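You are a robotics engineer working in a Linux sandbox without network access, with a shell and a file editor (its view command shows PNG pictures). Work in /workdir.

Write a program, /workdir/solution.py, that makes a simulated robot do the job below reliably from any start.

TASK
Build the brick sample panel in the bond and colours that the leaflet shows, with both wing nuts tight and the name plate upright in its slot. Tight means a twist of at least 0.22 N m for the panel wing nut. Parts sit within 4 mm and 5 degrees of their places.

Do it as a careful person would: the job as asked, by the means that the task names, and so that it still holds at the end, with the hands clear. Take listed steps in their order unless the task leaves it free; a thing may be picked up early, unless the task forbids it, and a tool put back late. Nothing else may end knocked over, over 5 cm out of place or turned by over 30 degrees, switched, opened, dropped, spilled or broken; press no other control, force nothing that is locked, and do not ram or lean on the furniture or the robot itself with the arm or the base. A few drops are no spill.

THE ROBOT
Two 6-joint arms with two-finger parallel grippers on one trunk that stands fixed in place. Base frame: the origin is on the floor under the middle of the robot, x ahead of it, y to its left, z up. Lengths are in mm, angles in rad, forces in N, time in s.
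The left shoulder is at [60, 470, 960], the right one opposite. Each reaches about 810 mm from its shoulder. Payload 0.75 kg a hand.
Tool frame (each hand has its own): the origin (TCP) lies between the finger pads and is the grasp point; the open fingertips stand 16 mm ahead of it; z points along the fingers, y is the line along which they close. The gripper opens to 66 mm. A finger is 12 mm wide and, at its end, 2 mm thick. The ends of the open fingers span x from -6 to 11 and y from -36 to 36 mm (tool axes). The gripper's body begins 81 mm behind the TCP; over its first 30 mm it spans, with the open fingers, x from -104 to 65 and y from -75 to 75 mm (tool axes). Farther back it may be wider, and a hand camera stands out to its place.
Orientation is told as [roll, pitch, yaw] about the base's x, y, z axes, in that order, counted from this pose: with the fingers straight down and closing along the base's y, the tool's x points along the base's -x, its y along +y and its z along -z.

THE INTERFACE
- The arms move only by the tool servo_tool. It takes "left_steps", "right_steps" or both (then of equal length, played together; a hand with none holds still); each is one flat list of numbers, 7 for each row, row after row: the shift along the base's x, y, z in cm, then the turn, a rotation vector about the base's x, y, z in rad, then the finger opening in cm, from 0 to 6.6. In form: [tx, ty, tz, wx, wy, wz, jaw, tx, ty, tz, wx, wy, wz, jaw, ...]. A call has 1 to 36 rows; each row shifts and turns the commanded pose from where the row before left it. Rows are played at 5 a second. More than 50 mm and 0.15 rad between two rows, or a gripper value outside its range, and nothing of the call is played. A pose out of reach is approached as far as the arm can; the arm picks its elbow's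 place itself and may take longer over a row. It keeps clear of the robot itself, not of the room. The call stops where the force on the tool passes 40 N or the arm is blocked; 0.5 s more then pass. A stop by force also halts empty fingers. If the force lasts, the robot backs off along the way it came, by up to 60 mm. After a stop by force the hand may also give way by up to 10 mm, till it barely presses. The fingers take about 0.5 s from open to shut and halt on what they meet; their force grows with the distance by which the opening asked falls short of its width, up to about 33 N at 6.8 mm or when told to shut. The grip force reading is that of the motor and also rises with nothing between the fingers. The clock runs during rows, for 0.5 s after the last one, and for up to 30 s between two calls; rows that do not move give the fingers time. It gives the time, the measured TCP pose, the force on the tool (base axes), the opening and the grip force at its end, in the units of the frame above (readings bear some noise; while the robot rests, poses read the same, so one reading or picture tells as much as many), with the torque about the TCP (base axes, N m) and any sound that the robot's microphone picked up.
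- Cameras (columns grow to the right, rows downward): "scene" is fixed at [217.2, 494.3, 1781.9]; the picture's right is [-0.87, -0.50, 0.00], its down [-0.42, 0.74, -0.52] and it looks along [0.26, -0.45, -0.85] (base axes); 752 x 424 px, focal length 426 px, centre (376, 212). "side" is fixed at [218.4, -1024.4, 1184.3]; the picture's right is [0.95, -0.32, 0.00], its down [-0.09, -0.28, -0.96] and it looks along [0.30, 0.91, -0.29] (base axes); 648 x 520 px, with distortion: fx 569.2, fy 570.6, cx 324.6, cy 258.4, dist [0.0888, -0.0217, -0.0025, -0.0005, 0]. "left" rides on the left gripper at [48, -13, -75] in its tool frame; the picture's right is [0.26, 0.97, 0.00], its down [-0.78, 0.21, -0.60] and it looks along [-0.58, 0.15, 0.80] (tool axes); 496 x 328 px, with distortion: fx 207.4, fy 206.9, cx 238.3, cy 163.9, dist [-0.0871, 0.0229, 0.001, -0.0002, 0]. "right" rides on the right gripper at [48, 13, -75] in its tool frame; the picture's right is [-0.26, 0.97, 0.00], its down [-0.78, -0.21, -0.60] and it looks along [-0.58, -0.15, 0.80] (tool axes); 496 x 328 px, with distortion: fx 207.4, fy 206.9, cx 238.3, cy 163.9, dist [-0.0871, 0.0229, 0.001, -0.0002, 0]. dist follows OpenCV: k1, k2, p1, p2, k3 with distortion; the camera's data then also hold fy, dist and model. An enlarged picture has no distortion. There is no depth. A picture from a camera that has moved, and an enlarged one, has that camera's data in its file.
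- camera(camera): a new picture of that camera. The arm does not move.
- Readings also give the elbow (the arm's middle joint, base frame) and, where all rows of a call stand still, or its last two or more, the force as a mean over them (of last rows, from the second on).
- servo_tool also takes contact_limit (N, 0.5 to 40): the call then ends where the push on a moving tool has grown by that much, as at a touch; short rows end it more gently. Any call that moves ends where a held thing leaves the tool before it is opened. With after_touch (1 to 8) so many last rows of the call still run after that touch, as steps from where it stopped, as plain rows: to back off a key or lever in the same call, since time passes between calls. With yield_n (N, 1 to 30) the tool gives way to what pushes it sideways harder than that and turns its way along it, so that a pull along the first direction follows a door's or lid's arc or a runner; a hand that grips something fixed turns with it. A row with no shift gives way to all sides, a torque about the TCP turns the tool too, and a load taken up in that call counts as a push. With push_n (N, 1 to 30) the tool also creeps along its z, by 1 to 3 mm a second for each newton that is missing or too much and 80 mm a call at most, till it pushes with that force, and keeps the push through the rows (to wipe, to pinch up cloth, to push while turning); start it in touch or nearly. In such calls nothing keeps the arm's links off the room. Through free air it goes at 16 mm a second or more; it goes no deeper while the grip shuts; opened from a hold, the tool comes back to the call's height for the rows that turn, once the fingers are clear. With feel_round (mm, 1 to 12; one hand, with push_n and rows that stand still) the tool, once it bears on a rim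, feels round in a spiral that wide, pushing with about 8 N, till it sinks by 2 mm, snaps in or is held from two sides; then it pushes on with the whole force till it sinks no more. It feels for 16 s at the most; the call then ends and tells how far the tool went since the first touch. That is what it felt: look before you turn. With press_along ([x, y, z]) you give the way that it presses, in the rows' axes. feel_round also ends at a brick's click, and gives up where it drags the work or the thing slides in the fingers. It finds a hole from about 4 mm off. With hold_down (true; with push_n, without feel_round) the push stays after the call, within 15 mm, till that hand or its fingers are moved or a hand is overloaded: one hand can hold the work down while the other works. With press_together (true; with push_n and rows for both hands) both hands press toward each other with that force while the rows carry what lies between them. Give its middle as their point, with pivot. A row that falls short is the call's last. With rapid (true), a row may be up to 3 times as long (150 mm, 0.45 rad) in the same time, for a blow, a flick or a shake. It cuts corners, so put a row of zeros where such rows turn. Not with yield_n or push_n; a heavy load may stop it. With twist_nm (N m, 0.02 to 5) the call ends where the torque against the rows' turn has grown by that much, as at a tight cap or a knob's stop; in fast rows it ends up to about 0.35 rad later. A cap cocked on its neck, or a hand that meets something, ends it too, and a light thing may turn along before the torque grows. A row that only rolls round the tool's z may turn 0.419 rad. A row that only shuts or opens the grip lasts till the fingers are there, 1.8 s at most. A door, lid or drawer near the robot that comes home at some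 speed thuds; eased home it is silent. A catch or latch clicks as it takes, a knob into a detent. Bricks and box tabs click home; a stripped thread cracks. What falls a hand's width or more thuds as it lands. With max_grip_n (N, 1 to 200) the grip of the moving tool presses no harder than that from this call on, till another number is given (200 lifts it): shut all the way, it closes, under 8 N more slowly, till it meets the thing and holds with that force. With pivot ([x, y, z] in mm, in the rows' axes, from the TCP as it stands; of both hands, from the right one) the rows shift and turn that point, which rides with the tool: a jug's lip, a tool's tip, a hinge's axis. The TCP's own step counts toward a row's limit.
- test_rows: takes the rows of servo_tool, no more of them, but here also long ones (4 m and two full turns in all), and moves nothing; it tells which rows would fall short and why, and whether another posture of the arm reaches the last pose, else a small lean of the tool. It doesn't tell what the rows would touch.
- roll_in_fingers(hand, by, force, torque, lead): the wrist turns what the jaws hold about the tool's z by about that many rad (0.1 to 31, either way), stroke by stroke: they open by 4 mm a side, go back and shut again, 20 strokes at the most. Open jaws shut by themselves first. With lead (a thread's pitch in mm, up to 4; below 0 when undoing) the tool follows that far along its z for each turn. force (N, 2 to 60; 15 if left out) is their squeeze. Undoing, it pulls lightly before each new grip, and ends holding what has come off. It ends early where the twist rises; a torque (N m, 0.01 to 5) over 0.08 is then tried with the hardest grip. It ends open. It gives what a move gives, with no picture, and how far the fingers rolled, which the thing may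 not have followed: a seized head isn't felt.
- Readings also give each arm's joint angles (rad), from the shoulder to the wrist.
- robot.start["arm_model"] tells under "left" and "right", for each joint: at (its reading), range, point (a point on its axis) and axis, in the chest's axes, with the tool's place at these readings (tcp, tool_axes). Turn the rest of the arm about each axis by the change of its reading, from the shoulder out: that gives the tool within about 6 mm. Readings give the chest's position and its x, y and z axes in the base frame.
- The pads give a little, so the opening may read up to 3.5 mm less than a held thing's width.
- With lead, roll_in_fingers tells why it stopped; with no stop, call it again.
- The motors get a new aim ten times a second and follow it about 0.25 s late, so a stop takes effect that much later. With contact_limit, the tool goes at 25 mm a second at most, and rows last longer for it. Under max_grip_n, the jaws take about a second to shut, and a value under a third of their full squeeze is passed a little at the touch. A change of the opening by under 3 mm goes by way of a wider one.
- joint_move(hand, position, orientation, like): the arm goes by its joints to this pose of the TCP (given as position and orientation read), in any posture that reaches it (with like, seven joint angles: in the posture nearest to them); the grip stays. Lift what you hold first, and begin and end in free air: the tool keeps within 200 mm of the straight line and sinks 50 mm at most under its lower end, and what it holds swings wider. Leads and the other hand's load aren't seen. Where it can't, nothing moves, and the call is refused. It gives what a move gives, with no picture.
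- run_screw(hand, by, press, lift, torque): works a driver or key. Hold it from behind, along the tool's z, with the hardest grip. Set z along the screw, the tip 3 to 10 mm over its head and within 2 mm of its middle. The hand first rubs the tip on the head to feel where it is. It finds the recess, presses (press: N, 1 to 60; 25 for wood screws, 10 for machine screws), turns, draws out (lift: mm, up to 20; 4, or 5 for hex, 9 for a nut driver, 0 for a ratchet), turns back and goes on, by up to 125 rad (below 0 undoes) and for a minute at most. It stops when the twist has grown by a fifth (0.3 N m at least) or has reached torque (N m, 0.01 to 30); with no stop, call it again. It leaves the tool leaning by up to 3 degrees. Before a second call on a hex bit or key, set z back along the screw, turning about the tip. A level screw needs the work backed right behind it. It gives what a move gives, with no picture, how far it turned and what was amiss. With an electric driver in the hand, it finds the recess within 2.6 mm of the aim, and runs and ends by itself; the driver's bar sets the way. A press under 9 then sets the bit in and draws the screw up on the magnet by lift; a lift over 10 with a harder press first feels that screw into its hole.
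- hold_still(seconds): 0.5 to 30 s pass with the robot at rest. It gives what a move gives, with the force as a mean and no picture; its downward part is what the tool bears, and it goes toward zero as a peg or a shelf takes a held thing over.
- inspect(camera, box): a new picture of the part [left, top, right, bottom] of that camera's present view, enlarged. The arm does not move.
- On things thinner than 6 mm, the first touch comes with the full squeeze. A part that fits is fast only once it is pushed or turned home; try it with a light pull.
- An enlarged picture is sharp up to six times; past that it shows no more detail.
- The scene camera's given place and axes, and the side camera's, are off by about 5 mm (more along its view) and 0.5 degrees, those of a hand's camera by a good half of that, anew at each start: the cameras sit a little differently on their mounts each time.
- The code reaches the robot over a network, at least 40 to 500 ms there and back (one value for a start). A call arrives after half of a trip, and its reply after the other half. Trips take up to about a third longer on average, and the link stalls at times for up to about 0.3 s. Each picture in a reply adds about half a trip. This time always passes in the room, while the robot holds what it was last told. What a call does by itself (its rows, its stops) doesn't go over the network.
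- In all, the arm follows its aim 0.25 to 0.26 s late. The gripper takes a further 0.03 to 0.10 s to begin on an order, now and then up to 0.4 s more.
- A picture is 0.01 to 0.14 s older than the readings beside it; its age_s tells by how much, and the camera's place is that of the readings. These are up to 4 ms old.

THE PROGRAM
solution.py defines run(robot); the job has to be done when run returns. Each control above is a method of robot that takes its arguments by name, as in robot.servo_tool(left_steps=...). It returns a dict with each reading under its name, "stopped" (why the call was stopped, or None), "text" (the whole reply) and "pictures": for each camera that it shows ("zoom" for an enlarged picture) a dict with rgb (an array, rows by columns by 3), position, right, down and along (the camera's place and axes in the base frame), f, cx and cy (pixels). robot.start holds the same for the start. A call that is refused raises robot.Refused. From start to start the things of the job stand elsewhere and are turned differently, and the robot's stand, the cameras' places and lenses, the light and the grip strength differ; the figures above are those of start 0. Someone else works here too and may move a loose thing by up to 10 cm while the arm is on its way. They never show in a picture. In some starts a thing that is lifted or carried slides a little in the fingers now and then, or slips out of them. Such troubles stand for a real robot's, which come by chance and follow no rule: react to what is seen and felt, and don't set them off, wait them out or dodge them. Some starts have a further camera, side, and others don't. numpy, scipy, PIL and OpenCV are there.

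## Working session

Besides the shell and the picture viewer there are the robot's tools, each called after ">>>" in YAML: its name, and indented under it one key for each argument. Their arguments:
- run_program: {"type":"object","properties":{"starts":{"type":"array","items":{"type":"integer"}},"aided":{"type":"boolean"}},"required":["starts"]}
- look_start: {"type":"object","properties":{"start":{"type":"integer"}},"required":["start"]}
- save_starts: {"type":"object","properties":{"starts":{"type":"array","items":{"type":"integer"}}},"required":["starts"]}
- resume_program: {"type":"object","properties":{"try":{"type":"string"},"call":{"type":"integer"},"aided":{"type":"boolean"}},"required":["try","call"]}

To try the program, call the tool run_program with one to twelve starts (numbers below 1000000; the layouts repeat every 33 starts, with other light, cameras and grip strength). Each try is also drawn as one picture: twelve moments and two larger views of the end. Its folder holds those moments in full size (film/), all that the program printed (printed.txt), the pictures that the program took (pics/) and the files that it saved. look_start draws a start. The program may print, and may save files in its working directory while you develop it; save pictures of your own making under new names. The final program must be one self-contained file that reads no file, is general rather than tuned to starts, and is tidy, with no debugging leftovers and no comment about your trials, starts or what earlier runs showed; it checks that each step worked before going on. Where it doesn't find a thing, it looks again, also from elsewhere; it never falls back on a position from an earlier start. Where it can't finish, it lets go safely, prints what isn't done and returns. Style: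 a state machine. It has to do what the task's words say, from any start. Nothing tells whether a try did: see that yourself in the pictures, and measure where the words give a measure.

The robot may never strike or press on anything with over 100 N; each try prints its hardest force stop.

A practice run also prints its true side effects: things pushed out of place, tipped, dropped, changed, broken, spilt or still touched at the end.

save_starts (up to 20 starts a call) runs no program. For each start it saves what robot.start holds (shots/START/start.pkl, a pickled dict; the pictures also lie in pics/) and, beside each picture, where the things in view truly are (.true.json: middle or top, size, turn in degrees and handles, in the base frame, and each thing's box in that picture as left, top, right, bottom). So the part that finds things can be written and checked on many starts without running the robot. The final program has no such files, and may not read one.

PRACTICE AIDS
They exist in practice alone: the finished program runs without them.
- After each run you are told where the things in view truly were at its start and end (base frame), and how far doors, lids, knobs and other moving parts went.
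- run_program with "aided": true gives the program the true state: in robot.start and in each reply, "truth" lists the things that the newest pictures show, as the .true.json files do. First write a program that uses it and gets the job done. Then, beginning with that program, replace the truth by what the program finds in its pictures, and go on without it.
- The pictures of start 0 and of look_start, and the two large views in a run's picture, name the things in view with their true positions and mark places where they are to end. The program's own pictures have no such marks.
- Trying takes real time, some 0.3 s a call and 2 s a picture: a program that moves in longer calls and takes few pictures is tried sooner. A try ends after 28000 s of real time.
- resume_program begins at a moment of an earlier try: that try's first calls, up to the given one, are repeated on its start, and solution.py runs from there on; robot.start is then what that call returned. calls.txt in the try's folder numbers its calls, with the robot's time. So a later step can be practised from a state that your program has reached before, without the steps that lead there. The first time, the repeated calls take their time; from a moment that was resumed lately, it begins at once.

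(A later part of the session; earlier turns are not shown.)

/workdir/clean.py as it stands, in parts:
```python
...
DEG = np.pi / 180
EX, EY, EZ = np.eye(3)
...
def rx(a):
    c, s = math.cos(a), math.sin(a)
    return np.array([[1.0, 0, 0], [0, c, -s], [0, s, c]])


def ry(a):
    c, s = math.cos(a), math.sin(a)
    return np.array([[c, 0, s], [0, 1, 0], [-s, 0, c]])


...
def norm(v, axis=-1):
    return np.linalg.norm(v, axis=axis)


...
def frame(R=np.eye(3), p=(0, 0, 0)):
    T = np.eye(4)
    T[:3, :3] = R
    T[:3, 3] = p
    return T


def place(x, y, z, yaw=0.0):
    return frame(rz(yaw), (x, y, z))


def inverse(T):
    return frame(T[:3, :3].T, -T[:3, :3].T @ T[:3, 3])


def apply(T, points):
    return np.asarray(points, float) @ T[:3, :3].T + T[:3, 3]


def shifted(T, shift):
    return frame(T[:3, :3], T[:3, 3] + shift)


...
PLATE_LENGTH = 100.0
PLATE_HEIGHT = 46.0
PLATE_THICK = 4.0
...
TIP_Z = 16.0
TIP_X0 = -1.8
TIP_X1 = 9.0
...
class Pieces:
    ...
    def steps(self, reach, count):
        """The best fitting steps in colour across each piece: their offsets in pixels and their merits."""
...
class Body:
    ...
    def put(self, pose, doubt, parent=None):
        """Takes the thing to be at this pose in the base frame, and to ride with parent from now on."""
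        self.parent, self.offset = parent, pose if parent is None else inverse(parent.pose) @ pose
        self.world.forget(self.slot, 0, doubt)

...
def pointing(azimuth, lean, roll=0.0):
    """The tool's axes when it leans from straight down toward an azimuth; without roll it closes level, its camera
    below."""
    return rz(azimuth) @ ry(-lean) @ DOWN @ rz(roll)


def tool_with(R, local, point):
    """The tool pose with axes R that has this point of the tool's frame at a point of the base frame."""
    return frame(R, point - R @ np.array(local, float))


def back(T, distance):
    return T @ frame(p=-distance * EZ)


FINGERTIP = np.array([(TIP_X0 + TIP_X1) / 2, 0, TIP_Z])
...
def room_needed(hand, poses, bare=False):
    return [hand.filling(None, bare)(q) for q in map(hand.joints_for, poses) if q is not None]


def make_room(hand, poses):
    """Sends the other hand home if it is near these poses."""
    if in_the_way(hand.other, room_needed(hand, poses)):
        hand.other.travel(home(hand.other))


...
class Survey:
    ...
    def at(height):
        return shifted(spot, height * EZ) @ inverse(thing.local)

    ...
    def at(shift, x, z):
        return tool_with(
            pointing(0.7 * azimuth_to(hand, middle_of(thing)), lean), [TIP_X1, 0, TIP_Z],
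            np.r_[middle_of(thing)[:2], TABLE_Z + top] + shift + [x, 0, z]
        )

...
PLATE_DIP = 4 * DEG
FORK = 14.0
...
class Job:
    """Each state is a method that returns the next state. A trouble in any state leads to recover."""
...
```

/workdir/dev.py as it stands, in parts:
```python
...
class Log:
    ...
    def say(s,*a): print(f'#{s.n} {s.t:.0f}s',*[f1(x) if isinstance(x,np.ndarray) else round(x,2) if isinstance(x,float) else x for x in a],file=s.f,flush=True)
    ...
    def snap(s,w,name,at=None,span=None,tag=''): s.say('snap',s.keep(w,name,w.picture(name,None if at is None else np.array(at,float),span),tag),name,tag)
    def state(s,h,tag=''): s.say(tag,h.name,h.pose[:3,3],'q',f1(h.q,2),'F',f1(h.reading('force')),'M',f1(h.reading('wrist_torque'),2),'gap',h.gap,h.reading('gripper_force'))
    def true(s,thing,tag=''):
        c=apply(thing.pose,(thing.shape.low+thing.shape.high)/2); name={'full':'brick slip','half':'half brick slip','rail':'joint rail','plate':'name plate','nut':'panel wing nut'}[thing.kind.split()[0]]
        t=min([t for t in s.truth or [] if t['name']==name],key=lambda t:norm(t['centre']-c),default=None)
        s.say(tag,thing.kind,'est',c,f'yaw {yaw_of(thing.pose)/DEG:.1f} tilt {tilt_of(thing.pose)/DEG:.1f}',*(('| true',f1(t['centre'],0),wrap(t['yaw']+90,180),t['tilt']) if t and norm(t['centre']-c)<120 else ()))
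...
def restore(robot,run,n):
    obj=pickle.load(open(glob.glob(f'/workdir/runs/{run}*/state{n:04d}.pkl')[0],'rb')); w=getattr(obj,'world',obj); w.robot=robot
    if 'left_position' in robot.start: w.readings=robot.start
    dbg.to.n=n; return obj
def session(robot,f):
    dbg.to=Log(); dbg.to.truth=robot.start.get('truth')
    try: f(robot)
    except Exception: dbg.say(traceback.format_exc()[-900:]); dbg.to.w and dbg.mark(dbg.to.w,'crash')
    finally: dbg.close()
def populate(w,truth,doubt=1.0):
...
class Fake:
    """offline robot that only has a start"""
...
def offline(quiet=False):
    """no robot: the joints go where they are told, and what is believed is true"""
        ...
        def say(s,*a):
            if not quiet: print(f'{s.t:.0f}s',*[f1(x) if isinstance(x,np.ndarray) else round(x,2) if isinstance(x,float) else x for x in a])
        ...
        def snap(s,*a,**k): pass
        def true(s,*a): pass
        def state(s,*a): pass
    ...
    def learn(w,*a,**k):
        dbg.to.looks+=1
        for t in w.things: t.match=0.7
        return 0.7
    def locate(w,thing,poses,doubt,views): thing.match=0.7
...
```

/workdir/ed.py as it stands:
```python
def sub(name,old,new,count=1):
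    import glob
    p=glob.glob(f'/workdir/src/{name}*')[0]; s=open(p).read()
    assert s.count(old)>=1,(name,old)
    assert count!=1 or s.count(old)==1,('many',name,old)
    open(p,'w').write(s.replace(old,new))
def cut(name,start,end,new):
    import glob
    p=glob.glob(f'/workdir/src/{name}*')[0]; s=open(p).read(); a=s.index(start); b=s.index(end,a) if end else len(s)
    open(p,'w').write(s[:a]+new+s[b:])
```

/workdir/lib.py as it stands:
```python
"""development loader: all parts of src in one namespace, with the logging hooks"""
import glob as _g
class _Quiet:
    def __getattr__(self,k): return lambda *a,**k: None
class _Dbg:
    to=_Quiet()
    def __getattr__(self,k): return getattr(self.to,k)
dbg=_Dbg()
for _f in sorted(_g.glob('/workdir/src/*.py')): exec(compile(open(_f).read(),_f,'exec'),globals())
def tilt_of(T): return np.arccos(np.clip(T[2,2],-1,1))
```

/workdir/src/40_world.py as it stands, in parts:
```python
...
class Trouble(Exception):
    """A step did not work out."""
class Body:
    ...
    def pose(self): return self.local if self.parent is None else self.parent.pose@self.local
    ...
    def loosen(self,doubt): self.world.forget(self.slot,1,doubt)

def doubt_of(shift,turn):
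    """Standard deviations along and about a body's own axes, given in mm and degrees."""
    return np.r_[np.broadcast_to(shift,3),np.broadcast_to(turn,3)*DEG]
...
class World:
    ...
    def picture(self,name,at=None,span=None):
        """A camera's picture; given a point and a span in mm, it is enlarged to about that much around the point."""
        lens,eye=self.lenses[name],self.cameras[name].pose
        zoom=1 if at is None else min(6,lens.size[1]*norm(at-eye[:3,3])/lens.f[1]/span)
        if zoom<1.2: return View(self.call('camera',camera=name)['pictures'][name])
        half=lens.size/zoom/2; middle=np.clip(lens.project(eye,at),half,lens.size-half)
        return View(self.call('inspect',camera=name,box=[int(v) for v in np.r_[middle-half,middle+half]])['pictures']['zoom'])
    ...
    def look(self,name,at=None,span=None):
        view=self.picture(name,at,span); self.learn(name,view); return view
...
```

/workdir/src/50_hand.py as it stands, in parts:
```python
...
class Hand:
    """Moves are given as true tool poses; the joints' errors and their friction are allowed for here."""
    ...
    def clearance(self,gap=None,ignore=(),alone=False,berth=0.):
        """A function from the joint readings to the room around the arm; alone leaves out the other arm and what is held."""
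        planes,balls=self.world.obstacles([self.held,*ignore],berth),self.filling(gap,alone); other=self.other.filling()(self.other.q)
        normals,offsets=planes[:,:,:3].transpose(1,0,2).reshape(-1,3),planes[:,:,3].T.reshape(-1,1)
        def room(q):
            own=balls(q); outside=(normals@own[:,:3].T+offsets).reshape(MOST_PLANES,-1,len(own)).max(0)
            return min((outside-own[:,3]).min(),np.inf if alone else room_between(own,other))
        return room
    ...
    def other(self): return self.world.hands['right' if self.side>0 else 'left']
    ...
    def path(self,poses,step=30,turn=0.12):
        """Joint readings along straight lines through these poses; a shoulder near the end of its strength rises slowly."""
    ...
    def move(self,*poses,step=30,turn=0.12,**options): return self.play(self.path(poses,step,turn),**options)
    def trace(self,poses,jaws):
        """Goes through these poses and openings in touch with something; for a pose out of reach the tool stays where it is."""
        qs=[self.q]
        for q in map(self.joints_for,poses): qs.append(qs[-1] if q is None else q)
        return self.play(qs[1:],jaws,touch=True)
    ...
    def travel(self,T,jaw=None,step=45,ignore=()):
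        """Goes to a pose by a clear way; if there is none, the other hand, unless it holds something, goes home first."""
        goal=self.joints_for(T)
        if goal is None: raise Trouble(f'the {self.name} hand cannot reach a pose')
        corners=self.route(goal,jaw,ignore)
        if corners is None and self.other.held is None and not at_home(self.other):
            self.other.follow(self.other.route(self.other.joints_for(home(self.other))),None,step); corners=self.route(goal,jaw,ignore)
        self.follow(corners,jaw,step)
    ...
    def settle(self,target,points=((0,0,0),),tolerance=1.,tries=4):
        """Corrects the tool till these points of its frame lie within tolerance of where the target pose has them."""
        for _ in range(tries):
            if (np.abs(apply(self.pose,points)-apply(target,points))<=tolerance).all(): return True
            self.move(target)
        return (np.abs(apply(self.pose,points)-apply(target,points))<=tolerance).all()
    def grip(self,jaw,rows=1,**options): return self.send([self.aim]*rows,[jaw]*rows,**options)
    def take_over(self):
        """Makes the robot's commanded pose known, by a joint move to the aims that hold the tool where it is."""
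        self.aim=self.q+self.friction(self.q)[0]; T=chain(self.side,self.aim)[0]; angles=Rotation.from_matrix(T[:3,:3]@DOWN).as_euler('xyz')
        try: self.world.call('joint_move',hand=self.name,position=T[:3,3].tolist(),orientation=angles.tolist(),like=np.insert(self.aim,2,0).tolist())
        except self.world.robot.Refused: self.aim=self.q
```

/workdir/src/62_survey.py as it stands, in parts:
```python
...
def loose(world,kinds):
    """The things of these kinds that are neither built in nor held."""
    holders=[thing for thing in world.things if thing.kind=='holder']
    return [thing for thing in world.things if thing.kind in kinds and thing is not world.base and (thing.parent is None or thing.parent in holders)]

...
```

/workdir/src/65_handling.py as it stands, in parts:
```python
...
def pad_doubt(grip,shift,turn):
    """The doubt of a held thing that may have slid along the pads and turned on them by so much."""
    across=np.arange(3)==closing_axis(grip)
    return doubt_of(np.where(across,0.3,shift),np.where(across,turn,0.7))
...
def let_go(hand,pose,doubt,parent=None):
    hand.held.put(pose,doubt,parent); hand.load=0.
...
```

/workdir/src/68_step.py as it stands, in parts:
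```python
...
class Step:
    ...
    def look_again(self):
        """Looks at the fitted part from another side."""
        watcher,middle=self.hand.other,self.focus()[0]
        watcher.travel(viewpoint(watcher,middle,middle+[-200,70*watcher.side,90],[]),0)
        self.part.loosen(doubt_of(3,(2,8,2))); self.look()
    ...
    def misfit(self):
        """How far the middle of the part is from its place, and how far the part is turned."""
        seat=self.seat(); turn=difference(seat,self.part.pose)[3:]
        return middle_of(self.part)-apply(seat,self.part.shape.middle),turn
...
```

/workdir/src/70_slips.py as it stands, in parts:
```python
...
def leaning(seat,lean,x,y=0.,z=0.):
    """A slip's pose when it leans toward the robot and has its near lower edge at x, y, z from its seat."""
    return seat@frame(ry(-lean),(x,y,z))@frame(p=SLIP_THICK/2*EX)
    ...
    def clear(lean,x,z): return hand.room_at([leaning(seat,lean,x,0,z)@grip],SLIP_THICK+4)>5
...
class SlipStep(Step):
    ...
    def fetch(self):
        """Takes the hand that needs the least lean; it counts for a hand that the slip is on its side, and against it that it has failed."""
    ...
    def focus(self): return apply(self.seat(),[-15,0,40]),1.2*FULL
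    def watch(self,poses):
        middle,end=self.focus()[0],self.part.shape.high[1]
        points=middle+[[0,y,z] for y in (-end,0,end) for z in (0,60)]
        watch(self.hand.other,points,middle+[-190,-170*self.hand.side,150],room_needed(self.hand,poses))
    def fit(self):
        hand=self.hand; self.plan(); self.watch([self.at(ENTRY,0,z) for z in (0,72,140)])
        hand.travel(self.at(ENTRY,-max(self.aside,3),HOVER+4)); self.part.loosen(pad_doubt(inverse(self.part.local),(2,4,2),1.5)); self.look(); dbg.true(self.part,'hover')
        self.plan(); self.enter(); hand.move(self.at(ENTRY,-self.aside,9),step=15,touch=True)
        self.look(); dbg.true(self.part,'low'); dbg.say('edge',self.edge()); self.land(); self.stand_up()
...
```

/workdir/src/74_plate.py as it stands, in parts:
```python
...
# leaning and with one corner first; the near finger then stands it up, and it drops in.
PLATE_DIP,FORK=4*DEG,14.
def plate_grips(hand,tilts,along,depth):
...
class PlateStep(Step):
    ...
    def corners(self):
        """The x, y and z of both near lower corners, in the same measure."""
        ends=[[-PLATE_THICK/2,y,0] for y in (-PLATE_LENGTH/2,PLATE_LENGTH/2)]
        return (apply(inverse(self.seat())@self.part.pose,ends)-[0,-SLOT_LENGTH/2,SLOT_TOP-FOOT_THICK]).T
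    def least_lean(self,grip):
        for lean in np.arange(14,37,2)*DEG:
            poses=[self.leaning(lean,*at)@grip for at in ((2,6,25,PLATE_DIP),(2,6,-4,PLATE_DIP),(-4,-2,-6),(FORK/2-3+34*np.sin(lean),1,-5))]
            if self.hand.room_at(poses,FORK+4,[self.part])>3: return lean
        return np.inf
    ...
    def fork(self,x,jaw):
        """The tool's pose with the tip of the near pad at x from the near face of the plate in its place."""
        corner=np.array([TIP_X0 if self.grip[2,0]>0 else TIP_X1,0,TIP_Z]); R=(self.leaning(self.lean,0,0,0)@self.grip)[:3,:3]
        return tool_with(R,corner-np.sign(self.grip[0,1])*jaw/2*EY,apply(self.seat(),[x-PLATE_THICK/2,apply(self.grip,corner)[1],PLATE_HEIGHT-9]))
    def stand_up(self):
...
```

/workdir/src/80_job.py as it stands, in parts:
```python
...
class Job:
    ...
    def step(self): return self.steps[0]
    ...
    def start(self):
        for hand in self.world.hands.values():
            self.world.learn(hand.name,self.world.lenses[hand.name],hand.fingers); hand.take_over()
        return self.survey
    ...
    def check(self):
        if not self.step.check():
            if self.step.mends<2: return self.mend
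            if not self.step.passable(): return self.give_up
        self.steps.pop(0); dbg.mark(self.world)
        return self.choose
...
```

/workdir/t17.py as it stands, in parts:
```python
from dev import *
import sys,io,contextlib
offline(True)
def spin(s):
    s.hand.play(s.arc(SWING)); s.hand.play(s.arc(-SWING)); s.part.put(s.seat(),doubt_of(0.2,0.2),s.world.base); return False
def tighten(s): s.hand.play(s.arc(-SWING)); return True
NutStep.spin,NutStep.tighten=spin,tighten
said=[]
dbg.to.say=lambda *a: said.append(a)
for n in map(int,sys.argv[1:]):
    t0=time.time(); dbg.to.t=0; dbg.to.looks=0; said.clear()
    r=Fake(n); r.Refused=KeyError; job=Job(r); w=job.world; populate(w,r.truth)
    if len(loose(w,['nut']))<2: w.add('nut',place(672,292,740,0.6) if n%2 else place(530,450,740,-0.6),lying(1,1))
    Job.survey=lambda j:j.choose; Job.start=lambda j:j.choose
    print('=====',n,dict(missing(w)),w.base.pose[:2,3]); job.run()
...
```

```bash
cd /workdir; python3 - <<'E'
from ed import *
sub('74',"PLATE_DIP,FORK=4*DEG,14.","PLATE_DIP,FORK,FORK_DEPTH=4*DEG,14.,9.")
cut('74',"    def fit(self):",None,'''    def watch(self):
        middle=apply(self.seat(),[0,0,25]); points=middle+[[0,y,z] for y in (-50,0,50) for z in (0,40)]
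        watch(self.hand.other,points,middle+[-130,130,110],room_needed(self.hand,[self.leaning(self.lean,2,6,z)@self.grip for z in (0,60,120)]))
    def fit(self):
        hand=self.hand; self.grip=inverse(self.part.local); self.lean=self.least_lean(self.grip); dbg.say('lean',self.lean/DEG)
        if self.lean==np.inf: raise Trouble('the name plate cannot be set in with this grip')
        self.watch(); hand.travel(self.at(2,6,25,PLATE_DIP))
        for depth,enough in ((7,2),(8,1.5),(9,0.5),(9,-0.3)):
            self.part.loosen(pad_doubt(inverse(self.part.local),2,1.5)); self.look(); dbg.true(self.part,'hover')
            hand.settle(self.at(2,6,6,PLATE_DIP),tolerance=1,tries=3); self.look(); self.land(depth); x,_,z=self.corners()
            if z.max()<-enough and x.min()>-5: return self.stand_up()
            hand.move(self.at(0,3,15,PLATE_DIP),step=6,touch=True)
        raise Trouble('the name plate does not go into its slot')
    def land(self,depth):
        """Draws the low corner into the slot and against its end, and then lets the other corner down."""
        hand=self.hand
        hand.move(self.at(2,6,3-depth,PLATE_DIP),self.at(-4,6,-depth,PLATE_DIP),step=3,touch=True); dbg.say('corner',self.corners()); dbg.state(hand)
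        hand.move(self.at(-4,-3,-depth,PLATE_DIP),step=3,touch=True); dbg.say('slid',self.corners()); dbg.state(hand)
        hand.move(self.at(-4,-2,-depth,-0.5*DEG),step=3,turn=0.02,touch=True); dbg.say('level',self.corners()); dbg.state(hand)
        self.part.loosen(pad_doubt(inverse(self.part.local),1,1.5)); self.look(); dbg.say('seen',self.corners()); dbg.true(self.part)
    def leaning_tool(self,local,point): return tool_with((self.leaning(self.lean,0,0,0)@self.grip)[:3,:3],local,point)
    def fork(self,pose,jaw):
        """The tool's pose astride the plate in this pose, such that at this opening the tip of the near pad touches it."""
        corner=np.array([TIP_X0 if self.grip[2,0]>0 else TIP_X1,0,TIP_Z]); along=apply(self.grip,corner)[1]
        return self.leaning_tool(corner-np.sign(self.grip[0,1])*jaw/2*EY,apply(pose,[-PLATE_THICK/2,along,PLATE_HEIGHT-FORK_DEPTH]))
    def snug(self):
        """The opening at which the leaning fingers touch both faces of the upright plate."""
        return PLATE_THICK*np.cos(self.lean)+FORK_DEPTH*np.sin(self.lean)
    def stand_up(self):
        hand=self.hand; self.grip=inverse(self.part.local); here=hand.pose; ahead=shifted(here,3*here[:3,1]*np.sign(here[0,1]))
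        let_go(hand,self.seat(),doubt_of((0.5,1,2),(1.5,5,0.5)),self.world.base)
        hand.trace([here,ahead,ahead],[5,FORK,FORK]); hand.move(self.fork(self.seat(),FORK),step=3,touch=True)
        self.spot(); dbg.true(self.part,'dropped')
        if self.misfit()[0][2]<2.5: self.straighten(0)
        hand.move(back(hand.pose,35),step=12,touch=True)
    def straighten(self,beyond):
        """The slot has play, so the fingers close in on the plate from both sides, with its top this far beyond its place."""
        hand,snug=self.hand,self.snug(); target=self.fork(self.seat()@place(beyond,0,0),snug)
        hand.settle(target,[FINGERTIP],0.6); dbg.say('miss',apply(hand.pose,FINGERTIP)-apply(target,FINGERTIP))
        hand.grip(snug+0.5); dbg.snap(self.world,hand.other.name,*self.focus()); dbg.true(self.part,'between'); hand.grip(snug+10)
    def spot(self):
        """Tells from two pictures how the plate sits: upright, leaning, riding on an end of the slot or still in its mouth."""
        world,seat,watcher=self.world,self.seat(),self.hand.other; doubt=doubt_of((0.4,1,0.7),(0.7,2.5,0.3))
        poses=[seat]+[seat@frame(ry(k*6*DEG),-0.5*k*EX) for k in (-1,1)]+[seat@frame(rx(k*7*DEG),(0,2*k,6)) for k in (-1,1)]
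        poses+=[self.leaning(lean*DEG,-1,0,-100/lean) for lean in (13,20,27)]; self.part.put(seat,doubt/2,world.base)
        world.locate(self.part,poses,doubt,{watcher.name:world.picture(watcher.name,*self.focus()),self.hand.name:world.picture(self.hand.name)})
    def check(self):
        self.spot()
        return super().check()
    def sits(self,shift,turn): return norm(shift)<3.5 and norm(turn)<1.8*DEG
    def push_along(self,end):
        """Pushes the plate off that end of its slot on which it rides."""
        hand=self.hand
        def beside(distance): return self.leaning_tool(FINGERTIP,apply(self.part.pose,[2,end*(PLATE_LENGTH/2+distance),PLATE_HEIGHT-13]))
        hand.travel(shifted(beside(20),25*EZ),0,ignore=[self.part]); hand.settle(beside(20),tolerance=1.2,tries=3)
        hand.move(beside(-1),beside(20),step=3,touch=True); hand.move(back(shifted(hand.pose,15*EZ),25),step=12)
    def mend(self):
        hand,turn=self.hand,self.misfit()[1]; self.watch(); astride=self.fork(self.part.pose,self.snug())
        if abs(turn[0])>3*DEG: return self.push_along(np.sign(turn[0]))
        hand.travel(back(astride,25),self.snug()+10,ignore=[self.part]); hand.settle(back(astride,20),tolerance=1.2,tries=2)
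        hand.move(astride,step=6,touch=True); self.look(); self.straighten(-0.6*self.mends*np.sign(turn[1]))
        hand.move(back(hand.pose,35),step=12,touch=True)
''')
sub('80',"if self.step.mends<2:","if self.step.mends<3:")
E
python3 build.py; OMP_NUM_THREADS=1 python3 t17.py 16 & OMP_NUM_THREADS=1 python3 t17.py 4; wait
cat > /tmp/t.py <<'E'
import sys; sys.path.insert(0,'/workdir')
from dev import *
offline(True)
for n in (4,16,8):
    r=Fake(n); r.Refused=KeyError; job=Job(r); w=job.world; populate(w,r.truth)
    for s in job.steps[:14]: loose(w,[s.kind])[0].put(s.seat(),doubt_of(0.3,0.3),w.base)
    s=job.steps[14]; s.fetch(); s.fit(); h=s.hand; rooms=[]
    play=Hand.play
    def rec(hand,qs,*a,**k):
        r=play(hand,qs,*a,**k)
        if hand is h: rooms.append(round(float(min(map(h.clearance(None,[s.part]),qs))),1))
        return r
    Hand.play=rec
    for name,P in dict(toward=frame(ry(-7*DEG)),away=frame(ry(7*DEG)),right=frame(rx(-7*DEG),(0,-2,6)),left=frame(rx(7*DEG),(0,2,6))).items():
        s.part.put(s.seat()@P,doubt_of(1,1),w.base); s.mends=1; rooms.clear()
        try: s.look_again(); s.mend(); print(n,s.lean/DEG,name,rooms)
        except Trouble as e: print(n,name,rooms,traceback.format_exc()[-1200:-500])
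    Hand.play=play
E
python3 /tmp/t.py
```

```text
3522 lines; too long: []
===== 4 {} [670. -60.]
sim 645 looks 192 cpu 14 picks 21 ['half red', 'DRAW', 'plate']
===== 16 {} [620. -60.]
sim 658 looks 196 cpu 19 picks 22 ['half red', 'DRAW']
4 28.0 toward [24.4, 22.2, 13.4, 8.3, 13.5]
4 28.0 away [15.4, 13.2, 4.4, 9.5, 14.7]
4 28.0 right [7.5, 7.9, 7.5, 10.2]
4 left [] Traceback (most recent call last):
  File "/tmp/t.py", line 16, in <module>
    try: s.look_again(); s.mend(); print(n,s.lean/DEG,name,rooms)
                         ~~~~~~^^
  File "/workdir/src/74_plate.py", line 106, in mend
    if abs(turn[0])>3*DEG: return self.push_along(np.sign(turn[0]))
                                  ~~~~~~~~~~~~~~~^^^^^^^^^^^^^^^
16 28.0 toward [24.4, 22.2, 13.4, 8.3, 13.5]
16 28.0 away [15.4, 13.2, 4.4, 9.5, 14.7]
16 28.0 right [7.5, 7.9, 7.5, 10.2]
16 28.0 left [7.5, -10.0, -10.0, -4.8]
8 28.0 toward [24.4, 22.2, 13.4, 8.3, 13.5]
8 28.0 away [15.4, 13.2, 4.4, 9.5, 14.7]
8 28.0 right [7.5, 7.9, 7.5, 10.2]
8 left [] Traceback (most recent call last):
  File "/tmp/t.py", line 16, in <module>
    try: s.look_again(); s.mend(); print(n,s.lean/DEG,name,rooms)
                         ~~~~~~^^
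  File "/workdir/src/74_plate.py", line 106, in mend
    if abs(turn[0])>3*DEG: return self.push_along(np.sign(turn[0]))
                                  ~~~~~~~~~~~~~~~^^^^^^^^^^^^^^^
```

```bash
cd /workdir; python3 - <<'E'
from ed import *
cut('74',"    def push_along(self,end):","        hand.travel(back(astride",'''    def push_along(self,hand):
        """The back of a finger pushes the plate off that end of the slot which is on its hand's side."""
        def beside(distance):
            point=apply(self.part.pose,[6,hand.side*(PLATE_LENGTH/2+distance),PLATE_HEIGHT/2])
            return tool_with(pointing(-0.5*hand.side,55*DEG),FINGERTIP,point)
        make_room(hand,[beside(20),back(beside(20),80)]); hand.travel(back(beside(20),30),0); hand.settle(beside(12),tolerance=1.2,tries=3)
        hand.move(beside(-6),beside(12),step=3,touch=True); hand.move(back(beside(20),50),step=15)
    def mend(self):
        hand,turn=self.hand,self.misfit()[1]
        if abs(turn[0])>3*DEG: return self.push_along(hand.other if turn[0]>0 else hand)
        self.watch(); astride=self.fork(self.part.pose,self.snug())
''')
sub('74',"""    def leaning_tool(self,local,point): return tool_with((self.leaning(self.lean,0,0,0)@self.grip)[:3,:3],local,point)
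""","")
sub('74',"""along=apply(self.grip,corner)[1]
        return self.leaning_tool(corner-np.sign(self.grip[0,1])*jaw/2*EY,apply(pose,[-PLATE_THICK/2,along,PLATE_HEIGHT-FORK_DEPTH]))""","""R=(self.leaning(self.lean,0,0,0)@self.grip)[:3,:3]
        return tool_with(R,corner-np.sign(self.grip[0,1])*jaw/2*EY,apply(pose,[-PLATE_THICK/2,apply(self.grip,corner)[1],PLATE_HEIGHT-FORK_DEPTH]))""")
E
sed -i 's/if hand is h: rooms.append(round(float(min(map(h.clearance(None,\[s.part\]),qs))),1))/rooms.append(hand.name[0]+str(round(float(min(map(hand.clearance(None,[s.part]),qs))),1)))/' /tmp/t.py; python3 /tmp/t.py
cat > solution.py <<'E'
import sys; sys.path.insert(0,'/workdir')
from dev import *
def run(robot): session(robot,test)
def test(robot):
    job=Job(robot); w=job.world; populate(w,robot.start['truth']); L,R=w.hands['left'],w.hands['right']
    for h in w.hands.values(): w.learn(h.name,w.lenses[h.name],h.fingers)
    for n in w.lenses: w.learn(n,w.lenses[n])
    for h in w.hands.values(): h.take_over()
    s=job.steps[14]; own=s.least_lean; s.least_lean=lambda g:max(own(g),28*DEG)
    def loop():
        s.mends=0
        while not s.check() and s.mends<3: s.mends+=1; dbg.say('MEND'); s.mend()
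        dbg.true(s.part,'RESULT')
    s.fetch(); ride=int(loose(w,['rail'])[0].pose[0,3]+0.5)%2==0
    if ride:
        up=s.stand_up
        def wrong():
            R.move(s.at(0,0,6,0),step=4,touch=True); R.settle(s.at(0,-2.5,5,0),tolerance=0.7); R.move(s.at(0,-2.5,-1,-2*DEG),s.at(-3,-2.5,-3,-2*DEG),step=3,touch=True); s.look(); dbg.true(s.part,'wrong'); up()
        s.stand_up=wrong
    s.fit(); loop()
    for k in (1,-1,1,-1):
        s.watch(); T=s.fork(s.part.pose,s.snug()); R.travel(back(T,25),s.snug()+10,ignore=[s.part]); R.settle(back(T,20)); R.move(T,step=6,touch=True)
        R.move(shifted(T,k*13*EX),T,step=3,touch=True); R.move(back(R.pose,35),step=12,touch=True); dbg.say('TILTED',k); loop()
E
```

```text
4 28.0 toward ['l24.1', 'r24.4', 'r22.2', 'r13.4', 'r8.3', 'r13.5']
4 28.0 away ['l44.5', 'r15.4', 'r13.2', 'r4.4', 'r9.5', 'r14.7']
4 right ['l43.6', 'r22.5'] te.py", line 106, in mend
    if abs(turn[0])>3*DEG: return self.push_along(hand.other if turn[0]>0 else hand)
                                  ~~~~~~~~~~~~~~~^^^^^^^^^^^^^^^^^^^^^^^^^^^^^^^^^^^
  File "/workdir/src/74_plate.py", line 102, in push_along
    make_room(hand,[beside(20),back(beside(20),80)]); hand.travel(back(beside(20),30),0); hand.settle(beside(12),tolerance=1.2,tries=3)
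                                                                                          ~~~~~~~~~~~^^^^^^^^^^^^^^^^^^^^^^^^^^^^^^^^^^
  File "/workdir/src/50_hand.py", line 249, in settle
    self.move(target)
    ~~~~~~~~~^^^^^^^^
  File "/workdir/src/50_hand.py", line 174, in move
    def move(self,*pose
4 28.0 left ['l59.8', 'l38.1', 'l19.9', 'l17.7', 'l27.3']
16 28.0 toward ['l65.1', 'l40.7', 'r24.4', 'r22.2', 'r13.4', 'r8.3', 'r13.5']
16 28.0 away ['l46.9', 'l40.7', 'r15.4', 'r13.2', 'r4.4', 'r9.5', 'r14.7']
16 28.0 right ['l46.9', 'r19.2', 'r19.9', 'r17.7', 'r27.3']
16 28.0 left ['l73.5', 'l22.3', 'l19.9', 'l17.7', 'l27.3']
8 28.0 toward ['l27.0', 'l27.0', 'r24.4', 'r22.2', 'r13.4', 'r8.3', 'r13.5']
8 28.0 away ['l27.4', 'l27.4', 'r15.4', 'r13.2', 'r4.4', 'r9.5', 'r14.7']
8 28.0 right ['l26.7', 'l26.2', 'r31.5', 'r19.9', 'r17.7', 'r27.3']
8 28.0 left ['l66.3', 'l38.1', 'l19.9', 'l17.7', 'l27.3']
```

>>> run_program:
  starts: [101,105,103,111]
  aided: true

```text
start 101: the program ran to its end; ended at 7 s after 4 calls; force stops 0; side effects: none; picture: runs/062_start101/film.png
truly, at the start (base frame, mm): brick slip middle [352.0, 398.0, 768.0], turned -87.0 degrees; brick slip middle [416.0, -374.0, 768.0], turned -92.0 degrees; joint rail middle [338.0, 28.0, 746.0], turned -91.0 degrees; half brick slip middle [525.0, 315.0, 768.0], turned -90.0 degrees; brick slip middle [338.0, -399.0, 768.0], turned -90.0 degrees; half brick slip middle [686.0, 216.0, 768.0], turned -94.0 degrees; joint rail middle [419.0, -7.0, 746.0], turned -91.0 degrees; brick slip middle [481.0, 333.0, 768.0], turned -91.0 degrees; brick slip middle [477.0, -387.0, 768.0], turned -93.0 degrees; joint rail middle [464.0, -10.0, 746.0], turned -90.0 degrees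; half brick slip middle [538.0, -305.0, 768.0], turned -96.0 degrees; brick slip middle [443.0, 384.0, 768.0], turned -91.0 degrees; half brick slip middle [600.0, -342.0, 768.0], turned -78.0 degrees; joint rail middle [536.0, 22.0, 746.0], turned -88.0 degrees; name plate middle [640.0, 325.0, 768.0], turned -90.0 degrees; panel wing nut middle [608.0, -483.0, 751.0], turned -102.0 degrees
truly, at the end (base frame, mm): brick slip middle [352.0, 398.0, 768.0], turned -87.0 degrees; brick slip middle [416.0, -374.0, 768.0], turned -92.0 degrees; joint rail middle [338.0, 28.0, 746.0], turned -91.0 degrees; half brick slip middle [525.0, 315.0, 768.0], turned -90.0 degrees; brick slip middle [338.0, -399.0, 768.0], turned -90.0 degrees; half brick slip middle [686.0, 216.0, 768.0], turned -94.0 degrees; joint rail middle [419.0, -7.0, 746.0], turned -91.0 degrees; brick slip middle [481.0, 333.0, 768.0], turned -91.0 degrees; brick slip middle [477.0, -387.0, 768.0], turned -93.0 degrees; joint rail middle [464.0, -10.0, 746.0], turned -90.0 degrees; half brick slip middle [538.0, -305.0, 768.0], turned -96.0 degrees; brick slip middle [443.0, 384.0, 768.0], turned -91.0 degrees; half brick slip middle [600.0, -342.0, 768.0], turned -78.0 degrees; joint rail middle [536.0, 22.0, 746.0], turned -88.0 degrees; name plate middle [640.0, 325.0, 768.0], turned -90.0 degrees; panel wing nut middle [608.0, -483.0, 751.0], turned -102.0 degrees

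start 105: the program ran to its end; ended at 7 s after 5 calls; force stops 0; side effects: none; picture: runs/062_start105/film.png
truly, at the start (base frame, mm): brick slip middle [354.0, 350.0, 768.0], turned -92.0 degrees; brick slip middle [415.0, -368.0, 768.0], turned -89.0 degrees; joint rail middle [347.0, -78.0, 746.0], turned -87.0 degrees; half brick slip middle [541.0, 322.0, 768.0], turned -91.0 degrees; brick slip middle [364.0, -420.0, 768.0], turned -90.0 degrees; half brick slip middle [684.0, 206.0, 768.0], turned -75.0 degrees; joint rail middle [413.0, -14.0, 746.0], turned -91.0 degrees; brick slip middle [484.0, 402.0, 768.0], turned -89.0 degrees; brick slip middle [472.0, -391.0, 768.0], turned -91.0 degrees; joint rail middle [464.0, 5.0, 746.0], turned -89.0 degrees; half brick slip middle [518.0, -340.0, 768.0], turned -96.0 degrees; brick slip middle [439.0, 397.0, 768.0], turned -93.0 degrees; half brick slip middle [570.0, -308.0, 768.0], turned -82.0 degrees; joint rail middle [512.0, -42.0, 746.0], turned -90.0 degrees; name plate middle [640.0, 325.0, 768.0], turned -90.0 degrees; panel wing nut middle [523.0, -464.0, 751.0], turned -116.0 degrees
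truly, at the end (base frame, mm): brick slip middle [354.0, 350.0, 768.0], turned -92.0 degrees; brick slip middle [415.0, -368.0, 768.0], turned -89.0 degrees; joint rail middle [347.0, -78.0, 746.0], turned -87.0 degrees; half brick slip middle [541.0, 322.0, 768.0], turned -91.0 degrees; brick slip middle [364.0, -420.0, 768.0], turned -90.0 degrees; half brick slip middle [684.0, 206.0, 768.0], turned -75.0 degrees; joint rail middle [413.0, -14.0, 746.0], turned -91.0 degrees; brick slip middle [484.0, 402.0, 768.0], turned -89.0 degrees; brick slip middle [472.0, -391.0, 768.0], turned -91.0 degrees; joint rail middle [464.0, 5.0, 746.0], turned -89.0 degrees; half brick slip middle [518.0, -340.0, 768.0], turned -96.0 degrees; brick slip middle [439.0, 397.0, 768.0], turned -93.0 degrees; half brick slip middle [570.0, -308.0, 768.0], turned -82.0 degrees; joint rail middle [512.0, -42.0, 746.0], turned -90.0 degrees; name plate middle [640.0, 325.0, 768.0], turned -90.0 degrees; panel wing nut middle [523.0, -464.0, 751.0], turned -116.0 degrees

start 103: the program ran to its end; ended at 19 s after 16 calls; force stops 1, the hardest at 40 N; side effects: none; picture: runs/062_start103/film.png
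truly, at the start (base frame, mm): brick slip middle [420.0, 295.0, 768.0], turned -89.0 degrees; brick slip middle [467.0, -445.0, 768.0], turned -96.0 degrees; joint rail middle [398.0, -52.0, 746.0], turned -89.0 degrees; half brick slip middle [591.0, 249.0, 768.0], turned -86.0 degrees; brick slip middle [397.0, -408.0, 768.0], turned -89.0 degrees; half brick slip middle [754.0, 235.0, 768.0], turned -68.0 degrees; joint rail middle [454.0, -89.0, 746.0], turned -91.0 degrees; brick slip middle [508.0, 342.0, 768.0], turned -90.0 degrees; brick slip middle [520.0, -415.0, 768.0], turned -90.0 degrees; joint rail middle [516.0, -40.0, 746.0], turned -92.0 degrees; half brick slip middle [581.0, -385.0, 768.0], turned -92.0 degrees; brick slip middle [467.0, 327.0, 768.0], turned -90.0 degrees; half brick slip middle [650.0, -396.0, 768.0], turned -103.0 degrees; joint rail middle [588.0, -92.0, 746.0], turned -91.0 degrees; name plate middle [690.0, 275.0, 768.0], turned -90.0 degrees; panel wing nut middle [654.0, -494.0, 751.0], turned -116.0 degrees
truly, at the end (base frame, mm): brick slip middle [420.0, 295.0, 768.0], turned -89.0 degrees; brick slip middle [467.0, -445.0, 768.0], turned -96.0 degrees; joint rail middle [398.0, -52.0, 746.0], turned -89.0 degrees; half brick slip middle [591.0, 249.0, 768.0], turned -86.0 degrees; brick slip middle [397.0, -408.0, 768.0], turned -89.0 degrees; half brick slip middle [754.0, 235.0, 768.0], turned -68.0 degrees; joint rail middle [454.0, -89.0, 746.0], turned -91.0 degrees; brick slip middle [508.0, 342.0, 768.0], turned -90.0 degrees; brick slip middle [520.0, -415.0, 768.0], turned -90.0 degrees; joint rail middle [516.0, -40.0, 746.0], turned -92.0 degrees; half brick slip middle [581.0, -385.0, 768.0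], turned -92.0 degrees; brick slip middle [467.0, 327.0, 768.0], turned -90.0 degrees; half brick slip middle [650.0, -396.0, 768.0], turned -103.0 degrees; joint rail middle [588.0, -92.0, 746.0], turned -91.0 degrees; name plate middle [672.0, 327.0, 758.0], turned -42.0 degrees; panel wing nut middle [654.0, -494.0, 751.0], turned -116.0 degrees

start 111: the program ran to its end; ended at 173 s after 187 calls; force stops 0; side effects: none; picture: runs/062_start111/film.png
truly, at the start (base frame, mm): brick slip middle [354.0, 334.0, 768.0], turned -92.0 degrees; brick slip middle [416.0, -390.0, 768.0], turned -91.0 degrees; joint rail middle [347.0, -12.0, 746.0], turned -89.0 degrees; half brick slip middle [541.0, 295.0, 768.0], turned -88.0 degrees; brick slip middle [364.0, -391.0, 768.0], turned -88.0 degrees; half brick slip middle [696.0, 270.0, 768.0], turned -127.0 degrees; joint rail middle [401.0, -49.0, 746.0], turned -91.0 degrees; brick slip middle [471.0, 394.0, 768.0], turned -86.0 degrees; brick slip middle [474.0, -366.0, 768.0], turned -84.0 degrees; joint rail middle [459.0, -7.0, 746.0], turned -90.0 degrees; half brick slip middle [522.0, -326.0, 768.0], turned -88.0 degrees; brick slip middle [406.0, 347.0, 768.0], turned -91.0 degrees; half brick slip middle [612.0, -347.0, 768.0], turned -127.0 degrees; joint rail middle [540.0, 3.0, 746.0], turned -89.0 degrees; name plate middle [640.0, 325.0, 768.0], turned -90.0 degrees; panel wing nut middle [530.0, -429.0, 751.0], turned -105.0 degrees
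truly, at the end (base frame, mm): brick slip middle [354.0, 334.0, 768.0], turned -92.0 degrees; brick slip middle [416.0, -390.0, 768.0], turned -91.0 degrees; joint rail middle [347.0, -12.0, 746.0], turned -89.0 degrees; half brick slip middle [541.0, 295.0, 768.0], turned -88.0 degrees; brick slip middle [364.0, -391.0, 768.0], turned -88.0 degrees; half brick slip middle [696.0, 270.0, 768.0], turned -127.0 degrees; joint rail middle [401.0, -49.0, 746.0], turned -91.0 degrees; brick slip middle [471.0, 394.0, 768.0], turned -86.0 degrees; brick slip middle [474.0, -366.0, 768.0], turned -84.0 degrees; joint rail middle [459.0, -7.0, 746.0], turned -90.0 degrees; half brick slip middle [522.0, -326.0, 768.0], turned -88.0 degrees; brick slip middle [406.0, 347.0, 768.0], turned -91.0 degrees; half brick slip middle [612.0, -347.0, 768.0], turned -127.0 degrees; joint rail middle [540.0, 3.0, 746.0], turned -89.0 degrees; name plate middle [572.0, -11.0, 768.0], turned -90.0 degrees; panel wing nut middle [530.0, -429.0, 751.0], turned -105.0 degrees
```

```bash
cd /workdir; for r in 101 105; do tail -n 8 runs/062_start$r/log.txt | cut -c1-160; done; sed -n '7,40p' runs/062_start103/log.txt | cut -c1-200; grep "plate est\|MEND\|TILT\| miss\| rel \|RELOC\|seen \[" runs/062_start111/log.txt | cut -c1-140
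```

```text
    hand.travel(target(60),jaw_for(thing,grip)); confirm(hand,thing); dbg.true(thing,'seen')
                                                 ~~~~~~~^^^^^^^^^^^^
  File "/workdir/src/65_handling.py", line 93, in confirm
    if resize(world,hand.name,view,thing) or norm(middle_of(thing)-was)>25: raise Trouble(f'the {thing.kind} is not as it was seen')
                                                                            ^^^^^^^^^^^^^^^^^^^^^^^^^^^^^^^^^^^^^^^^^^^^^^^^^^^^^^^^
lib.Trouble: the plate is not as it was seen

#4 6s MARK crash real 5s
  File "/workdir/src/65_handling.py", line 71, in pick
    hand.travel(target(60),jaw_for(thing,grip)); confirm(hand,thing); dbg.true(thing,'seen')
                                                 ~~~~~~~^^^^^^^^^^^^
  File "/workdir/src/65_handling.py", line 99, in confirm
    raise Trouble(f'the {thing.kind} is not where it was')
lib.Trouble: the plate is not where it was

#5 7s MARK crash real 7s
#2 2s pick plate left [689.9 275.0 745.0] z [0.2 -0.5 -0.8] skew 12.0
#4 7s look 6 left q0.54 n181 x2.0 hand[2.3 3.1 4.5][-0.3 -0.7 0.1]
#4 7s located plate [4.5]
#4 7s confirm 0.45 yellow
#4 7s seen plate est [687.7 275.1 768.0] yaw 0.2 tilt 2.5 | true [690 275 768] 0.0 0
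#6 8s look 7 left q0.60 n189 x1.3 hand[0.1 -0.3 -0.4][0.1 -0.1 -0.1]
#11 14s miss [-0.8 -0.2 -1.3]
#12 14s shut left [682.8 322.0 791.7] q [0.10 1.10 0.76 0.52 1.06 1.38] F [-9.9 1.8 3.6] M [-0.07 0.20 0.04] gap 3.2 33.1
#13 16s TEXT ['stopped in row 6 (left hand): the force on the tool passed its limit at 40 N (the readings are from after the stop); the commanded pose is now the measured one']
#15 18s out left [680.8 321.5 795.3] q [0.11 1.07 0.81 0.51 1.03 1.37] F [-2.6 0.5 -0.3] M [0.02 0.10 -0.15] gap 2.9 33.0
#16 20s p,[plate.pose[:3,:3]@[-(14+z)*np.tan(lean),0,z] for z in (2,18)])
  File "/workdir/src/65_handling.py", line 77, in pick
    why=hand.move(lifted(hand) if skew_of(grip)<25*DEG else back(hand.pose,60),step=20,touch=len(poses)>1)
  File "/workdir/src/50_hand.py", line 174, in move
    def move(self,*poses,step=30,turn=0.12,**options): return self.play(self.path(poses,step,turn),**options)
                                                              ~~~~~~~~~^^^^^^^^^^^^^^^^^^^^^^^^^^^^^^^^^^^^^^
  File "/workdir/src/50_hand.py", line 151, in play
    why=self.send(aims,np.r_[self.jaw if np.ndim(jaw) else jaws[0],jaws],**options)
  File "/workdir/src/50_hand.py", line 146, in send
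    if hand.has_lost(): raise Trouble(f'the {hand.held.kind} has left the fingers')
                        ^^^^^^^^^^^^^^^^^^^^^^^^^^^^^^^^^^^^^^^^^^^^^^^^^^^^^^^^^^^
lib.Trouble: the plate has left the fingers

#16 20s MARK crash real 15s
#4 6s seen plate est [641.3 325.3 767.9] yaw -0.0 tilt 0.1 | true [640 325 768] 0.0 0
#9 12s miss [-0.4 0.8 -0.9]
#18 24s shown plate est [444.2 -1.5 875.1] yaw 0.3 tilt 14.7 | true [444 -1 874] 0.0 15
#21 28s miss [0.7 -0.9 -0.7]
#27 32s taken plate est [444.6 -1.2 876.0] yaw 0.1 tilt 14.3 | true [445 0 875] 0.0 15
#31 38s hover plate est [563.1 -9.1 807.7] yaw 1.4 tilt 28.8 | true [563 -8 807] 2.0 29
#41 48s seen [-0.9 -1.3 -1.1 98.9 -3.1 -2.3]
#41 48s  plate est [561.2 -12.3 776.1] yaw 0.2 tilt 28.2 | true [562 -11 775] 0.0 29
#45 52s dropped plate est [571.8 -11.1 767.9] yaw 0.0 tilt 1.3 | true [572 -11 768] 0.0 0
#48 56s miss [0.6 0.4 0.1]
#50 57s between plate est [571.8 -11.1 767.9] yaw 0.0 tilt 1.3 | true [573 -11 768] 0.0 1
#56 59s fitted plate est [571.6 -11.4 767.9] yaw 0.1 tilt 0.6 | true [572 -11 768] 0.0 0
#56 59s rel [0.3 -1.3 -0.2] [0.4 0.5 0.1] 0.57
#56 59s RESULT plate est [571.6 -11.4 767.9] yaw 0.1 tilt 0.6 | true [572 -11 768] 0.0 0
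#61 69s TILTED 1
#63 69s RELOCATED 2 [23.1 17.0 25.0 1.7 -1.8 7.8 10.1 -1.4]
#65 69s fitted plate est [573.9 -11.6 767.4] yaw 0.2 tilt 7.6 | true [574 -11 768] 0.0 8
#65 69s rel [2.6 -1.5 -0.6] [0.1 7.7 0.1] 0.55
#68 74s rel again [2.0 -1.3 -1.9] [-0.3 11.2 0.2] 0.78
#68 74s MEND
#74 80s miss [0.3 0.3 -0.6]
#76 81s between plate est [572.8 -11.2 766.2] yaw 0.2 tilt 11.9 | true [572 -11 768] 0.0 0
#82 84s fitted plate est [570.5 -11.3 767.5] yaw 0.3 tilt 2.2 | true [571 -11 768] 0.0 4
#82 84s rel [-0.9 -1.2 -0.4] [0.1 -2.1 0.2] 0.6
#85 86s rel again [-0.9 -1.3 -0.3] [0.2 -2.5 0.5] 0.64
#85 86s MEND
#91 93s miss [-0.1 -0.5 -0.3]
#93 94s between plate est [570.5 -11.5 767.6] yaw 0.5 tilt 3.0 | true [572 -11 768] 0.0 0
#99 96s fitted plate est [572.0 -11.2 767.4] yaw 0.3 tilt 1.0 | true [572 -11 768] 0.0 0
#99 96s rel [0.5 -1.0 -0.4] [0.1 1.1 0.2] 0.59
#99 96s RESULT plate est [572.0 -11.2 767.4] yaw 0.3 tilt 1.0 | true [572 -11 768] 0.0 0
#104 106s TILTED -1
#108 106s fitted plate est [569.3 -11.3 767.2] yaw 0.2 tilt 5.2 | true [570 -11 768] 0.0 8
#108 106s rel [-2.2 -1.1 -0.6] [0.1 -5.1 0.1] 0.64
#111 108s rel again [-2.2 -1.1 -0.5] [0.3 -5.6 0.3] 0.64
#111 108s MEND
#121 118s miss [0.4 0.5 0.4]
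#123 119s between plate est [569.2 -11.4 767.4] yaw 0.3 tilt 5.6 | true [572 -11 768] 0.0 0
#129 122s fitted plate est [571.7 -11.3 767.4] yaw 0.1 tilt 0.4 | true [572 -11 768] 0.0 0
#129 122s rel [0.2 -1.0 -0.4] [0.1 0.5 0.0] 0.55
#129 122s RESULT plate est [571.7 -11.3 767.4] yaw 0.1 tilt 0.4 | true [572 -11 768] 0.0 0
#134 131s TILTED 1
#136 131s RELOCATED 6 [19.4 16.5 20.1 -0.1 -1.1 13.9 20.9 16.7]
#138 131s fitted plate est [564.8 -10.7 773.8] yaw -0.3 tilt 19.9 | true [574 -11 768] 0.0 8
#138 131s rel [-6.7 -0.4 6.1] [-0.8 -19.8 -0.2] 0.65
#141 134s rel again [-5.9 -0.3 6.6] [-1.2 -21.9 -0.4] 0.65
#141 134s MEND
#150 143s miss [0.1 -0.7 0.4]
#152 144s between plate est [565.3 -10.7 774.7] yaw -0.6 tilt 23.3 | true [572 -11 768] 0.0 1
#158 147s fitted plate est [572.1 -11.3 767.4] yaw 0.3 tilt 1.0 | true [572 -11 768] 0.0 0
#158 147s rel [0.6 -1.0 -0.2] [-0.2 1.1 0.2] 0.6
#158 147s RESULT plate est [572.1 -11.3 767.4] yaw 0.3 tilt 1.0 | true [572 -11 768] 0.0 0
#163 156s TILTED -1
#167 156s fitted plate est [569.7 -11.2 767.2] yaw 0.2 tilt 4.4 | true [570 -11 768] 0.0 7
#167 156s rel [-1.9 -0.9 -0.4] [0.1 -4.4 0.1] 0.63
#170 159s rel again [-1.9 -0.9 -0.1] [-0.1 -4.9 0.1] 0.67
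#170 159s MEND
#179 168s miss [0.2 -0.3 0.1]
#181 169s between plate est [569.7 -11.4 767.5] yaw 0.1 tilt 5.2 | true [572 -11 768] 0.0 0
#187 172s fitted plate est [571.9 -11.3 767.3] yaw 0.1 tilt 0.2 | true [572 -11 768] 0.0 0
#187 172s rel [0.3 -0.9 -0.3] [-0.1 0.3 -0.0] 0.6
#187 172s RESULT plate est [571.9 -11.3 767.3] yaw 0.1 tilt 0.2 | true [572 -11 768] 0.0 0
```

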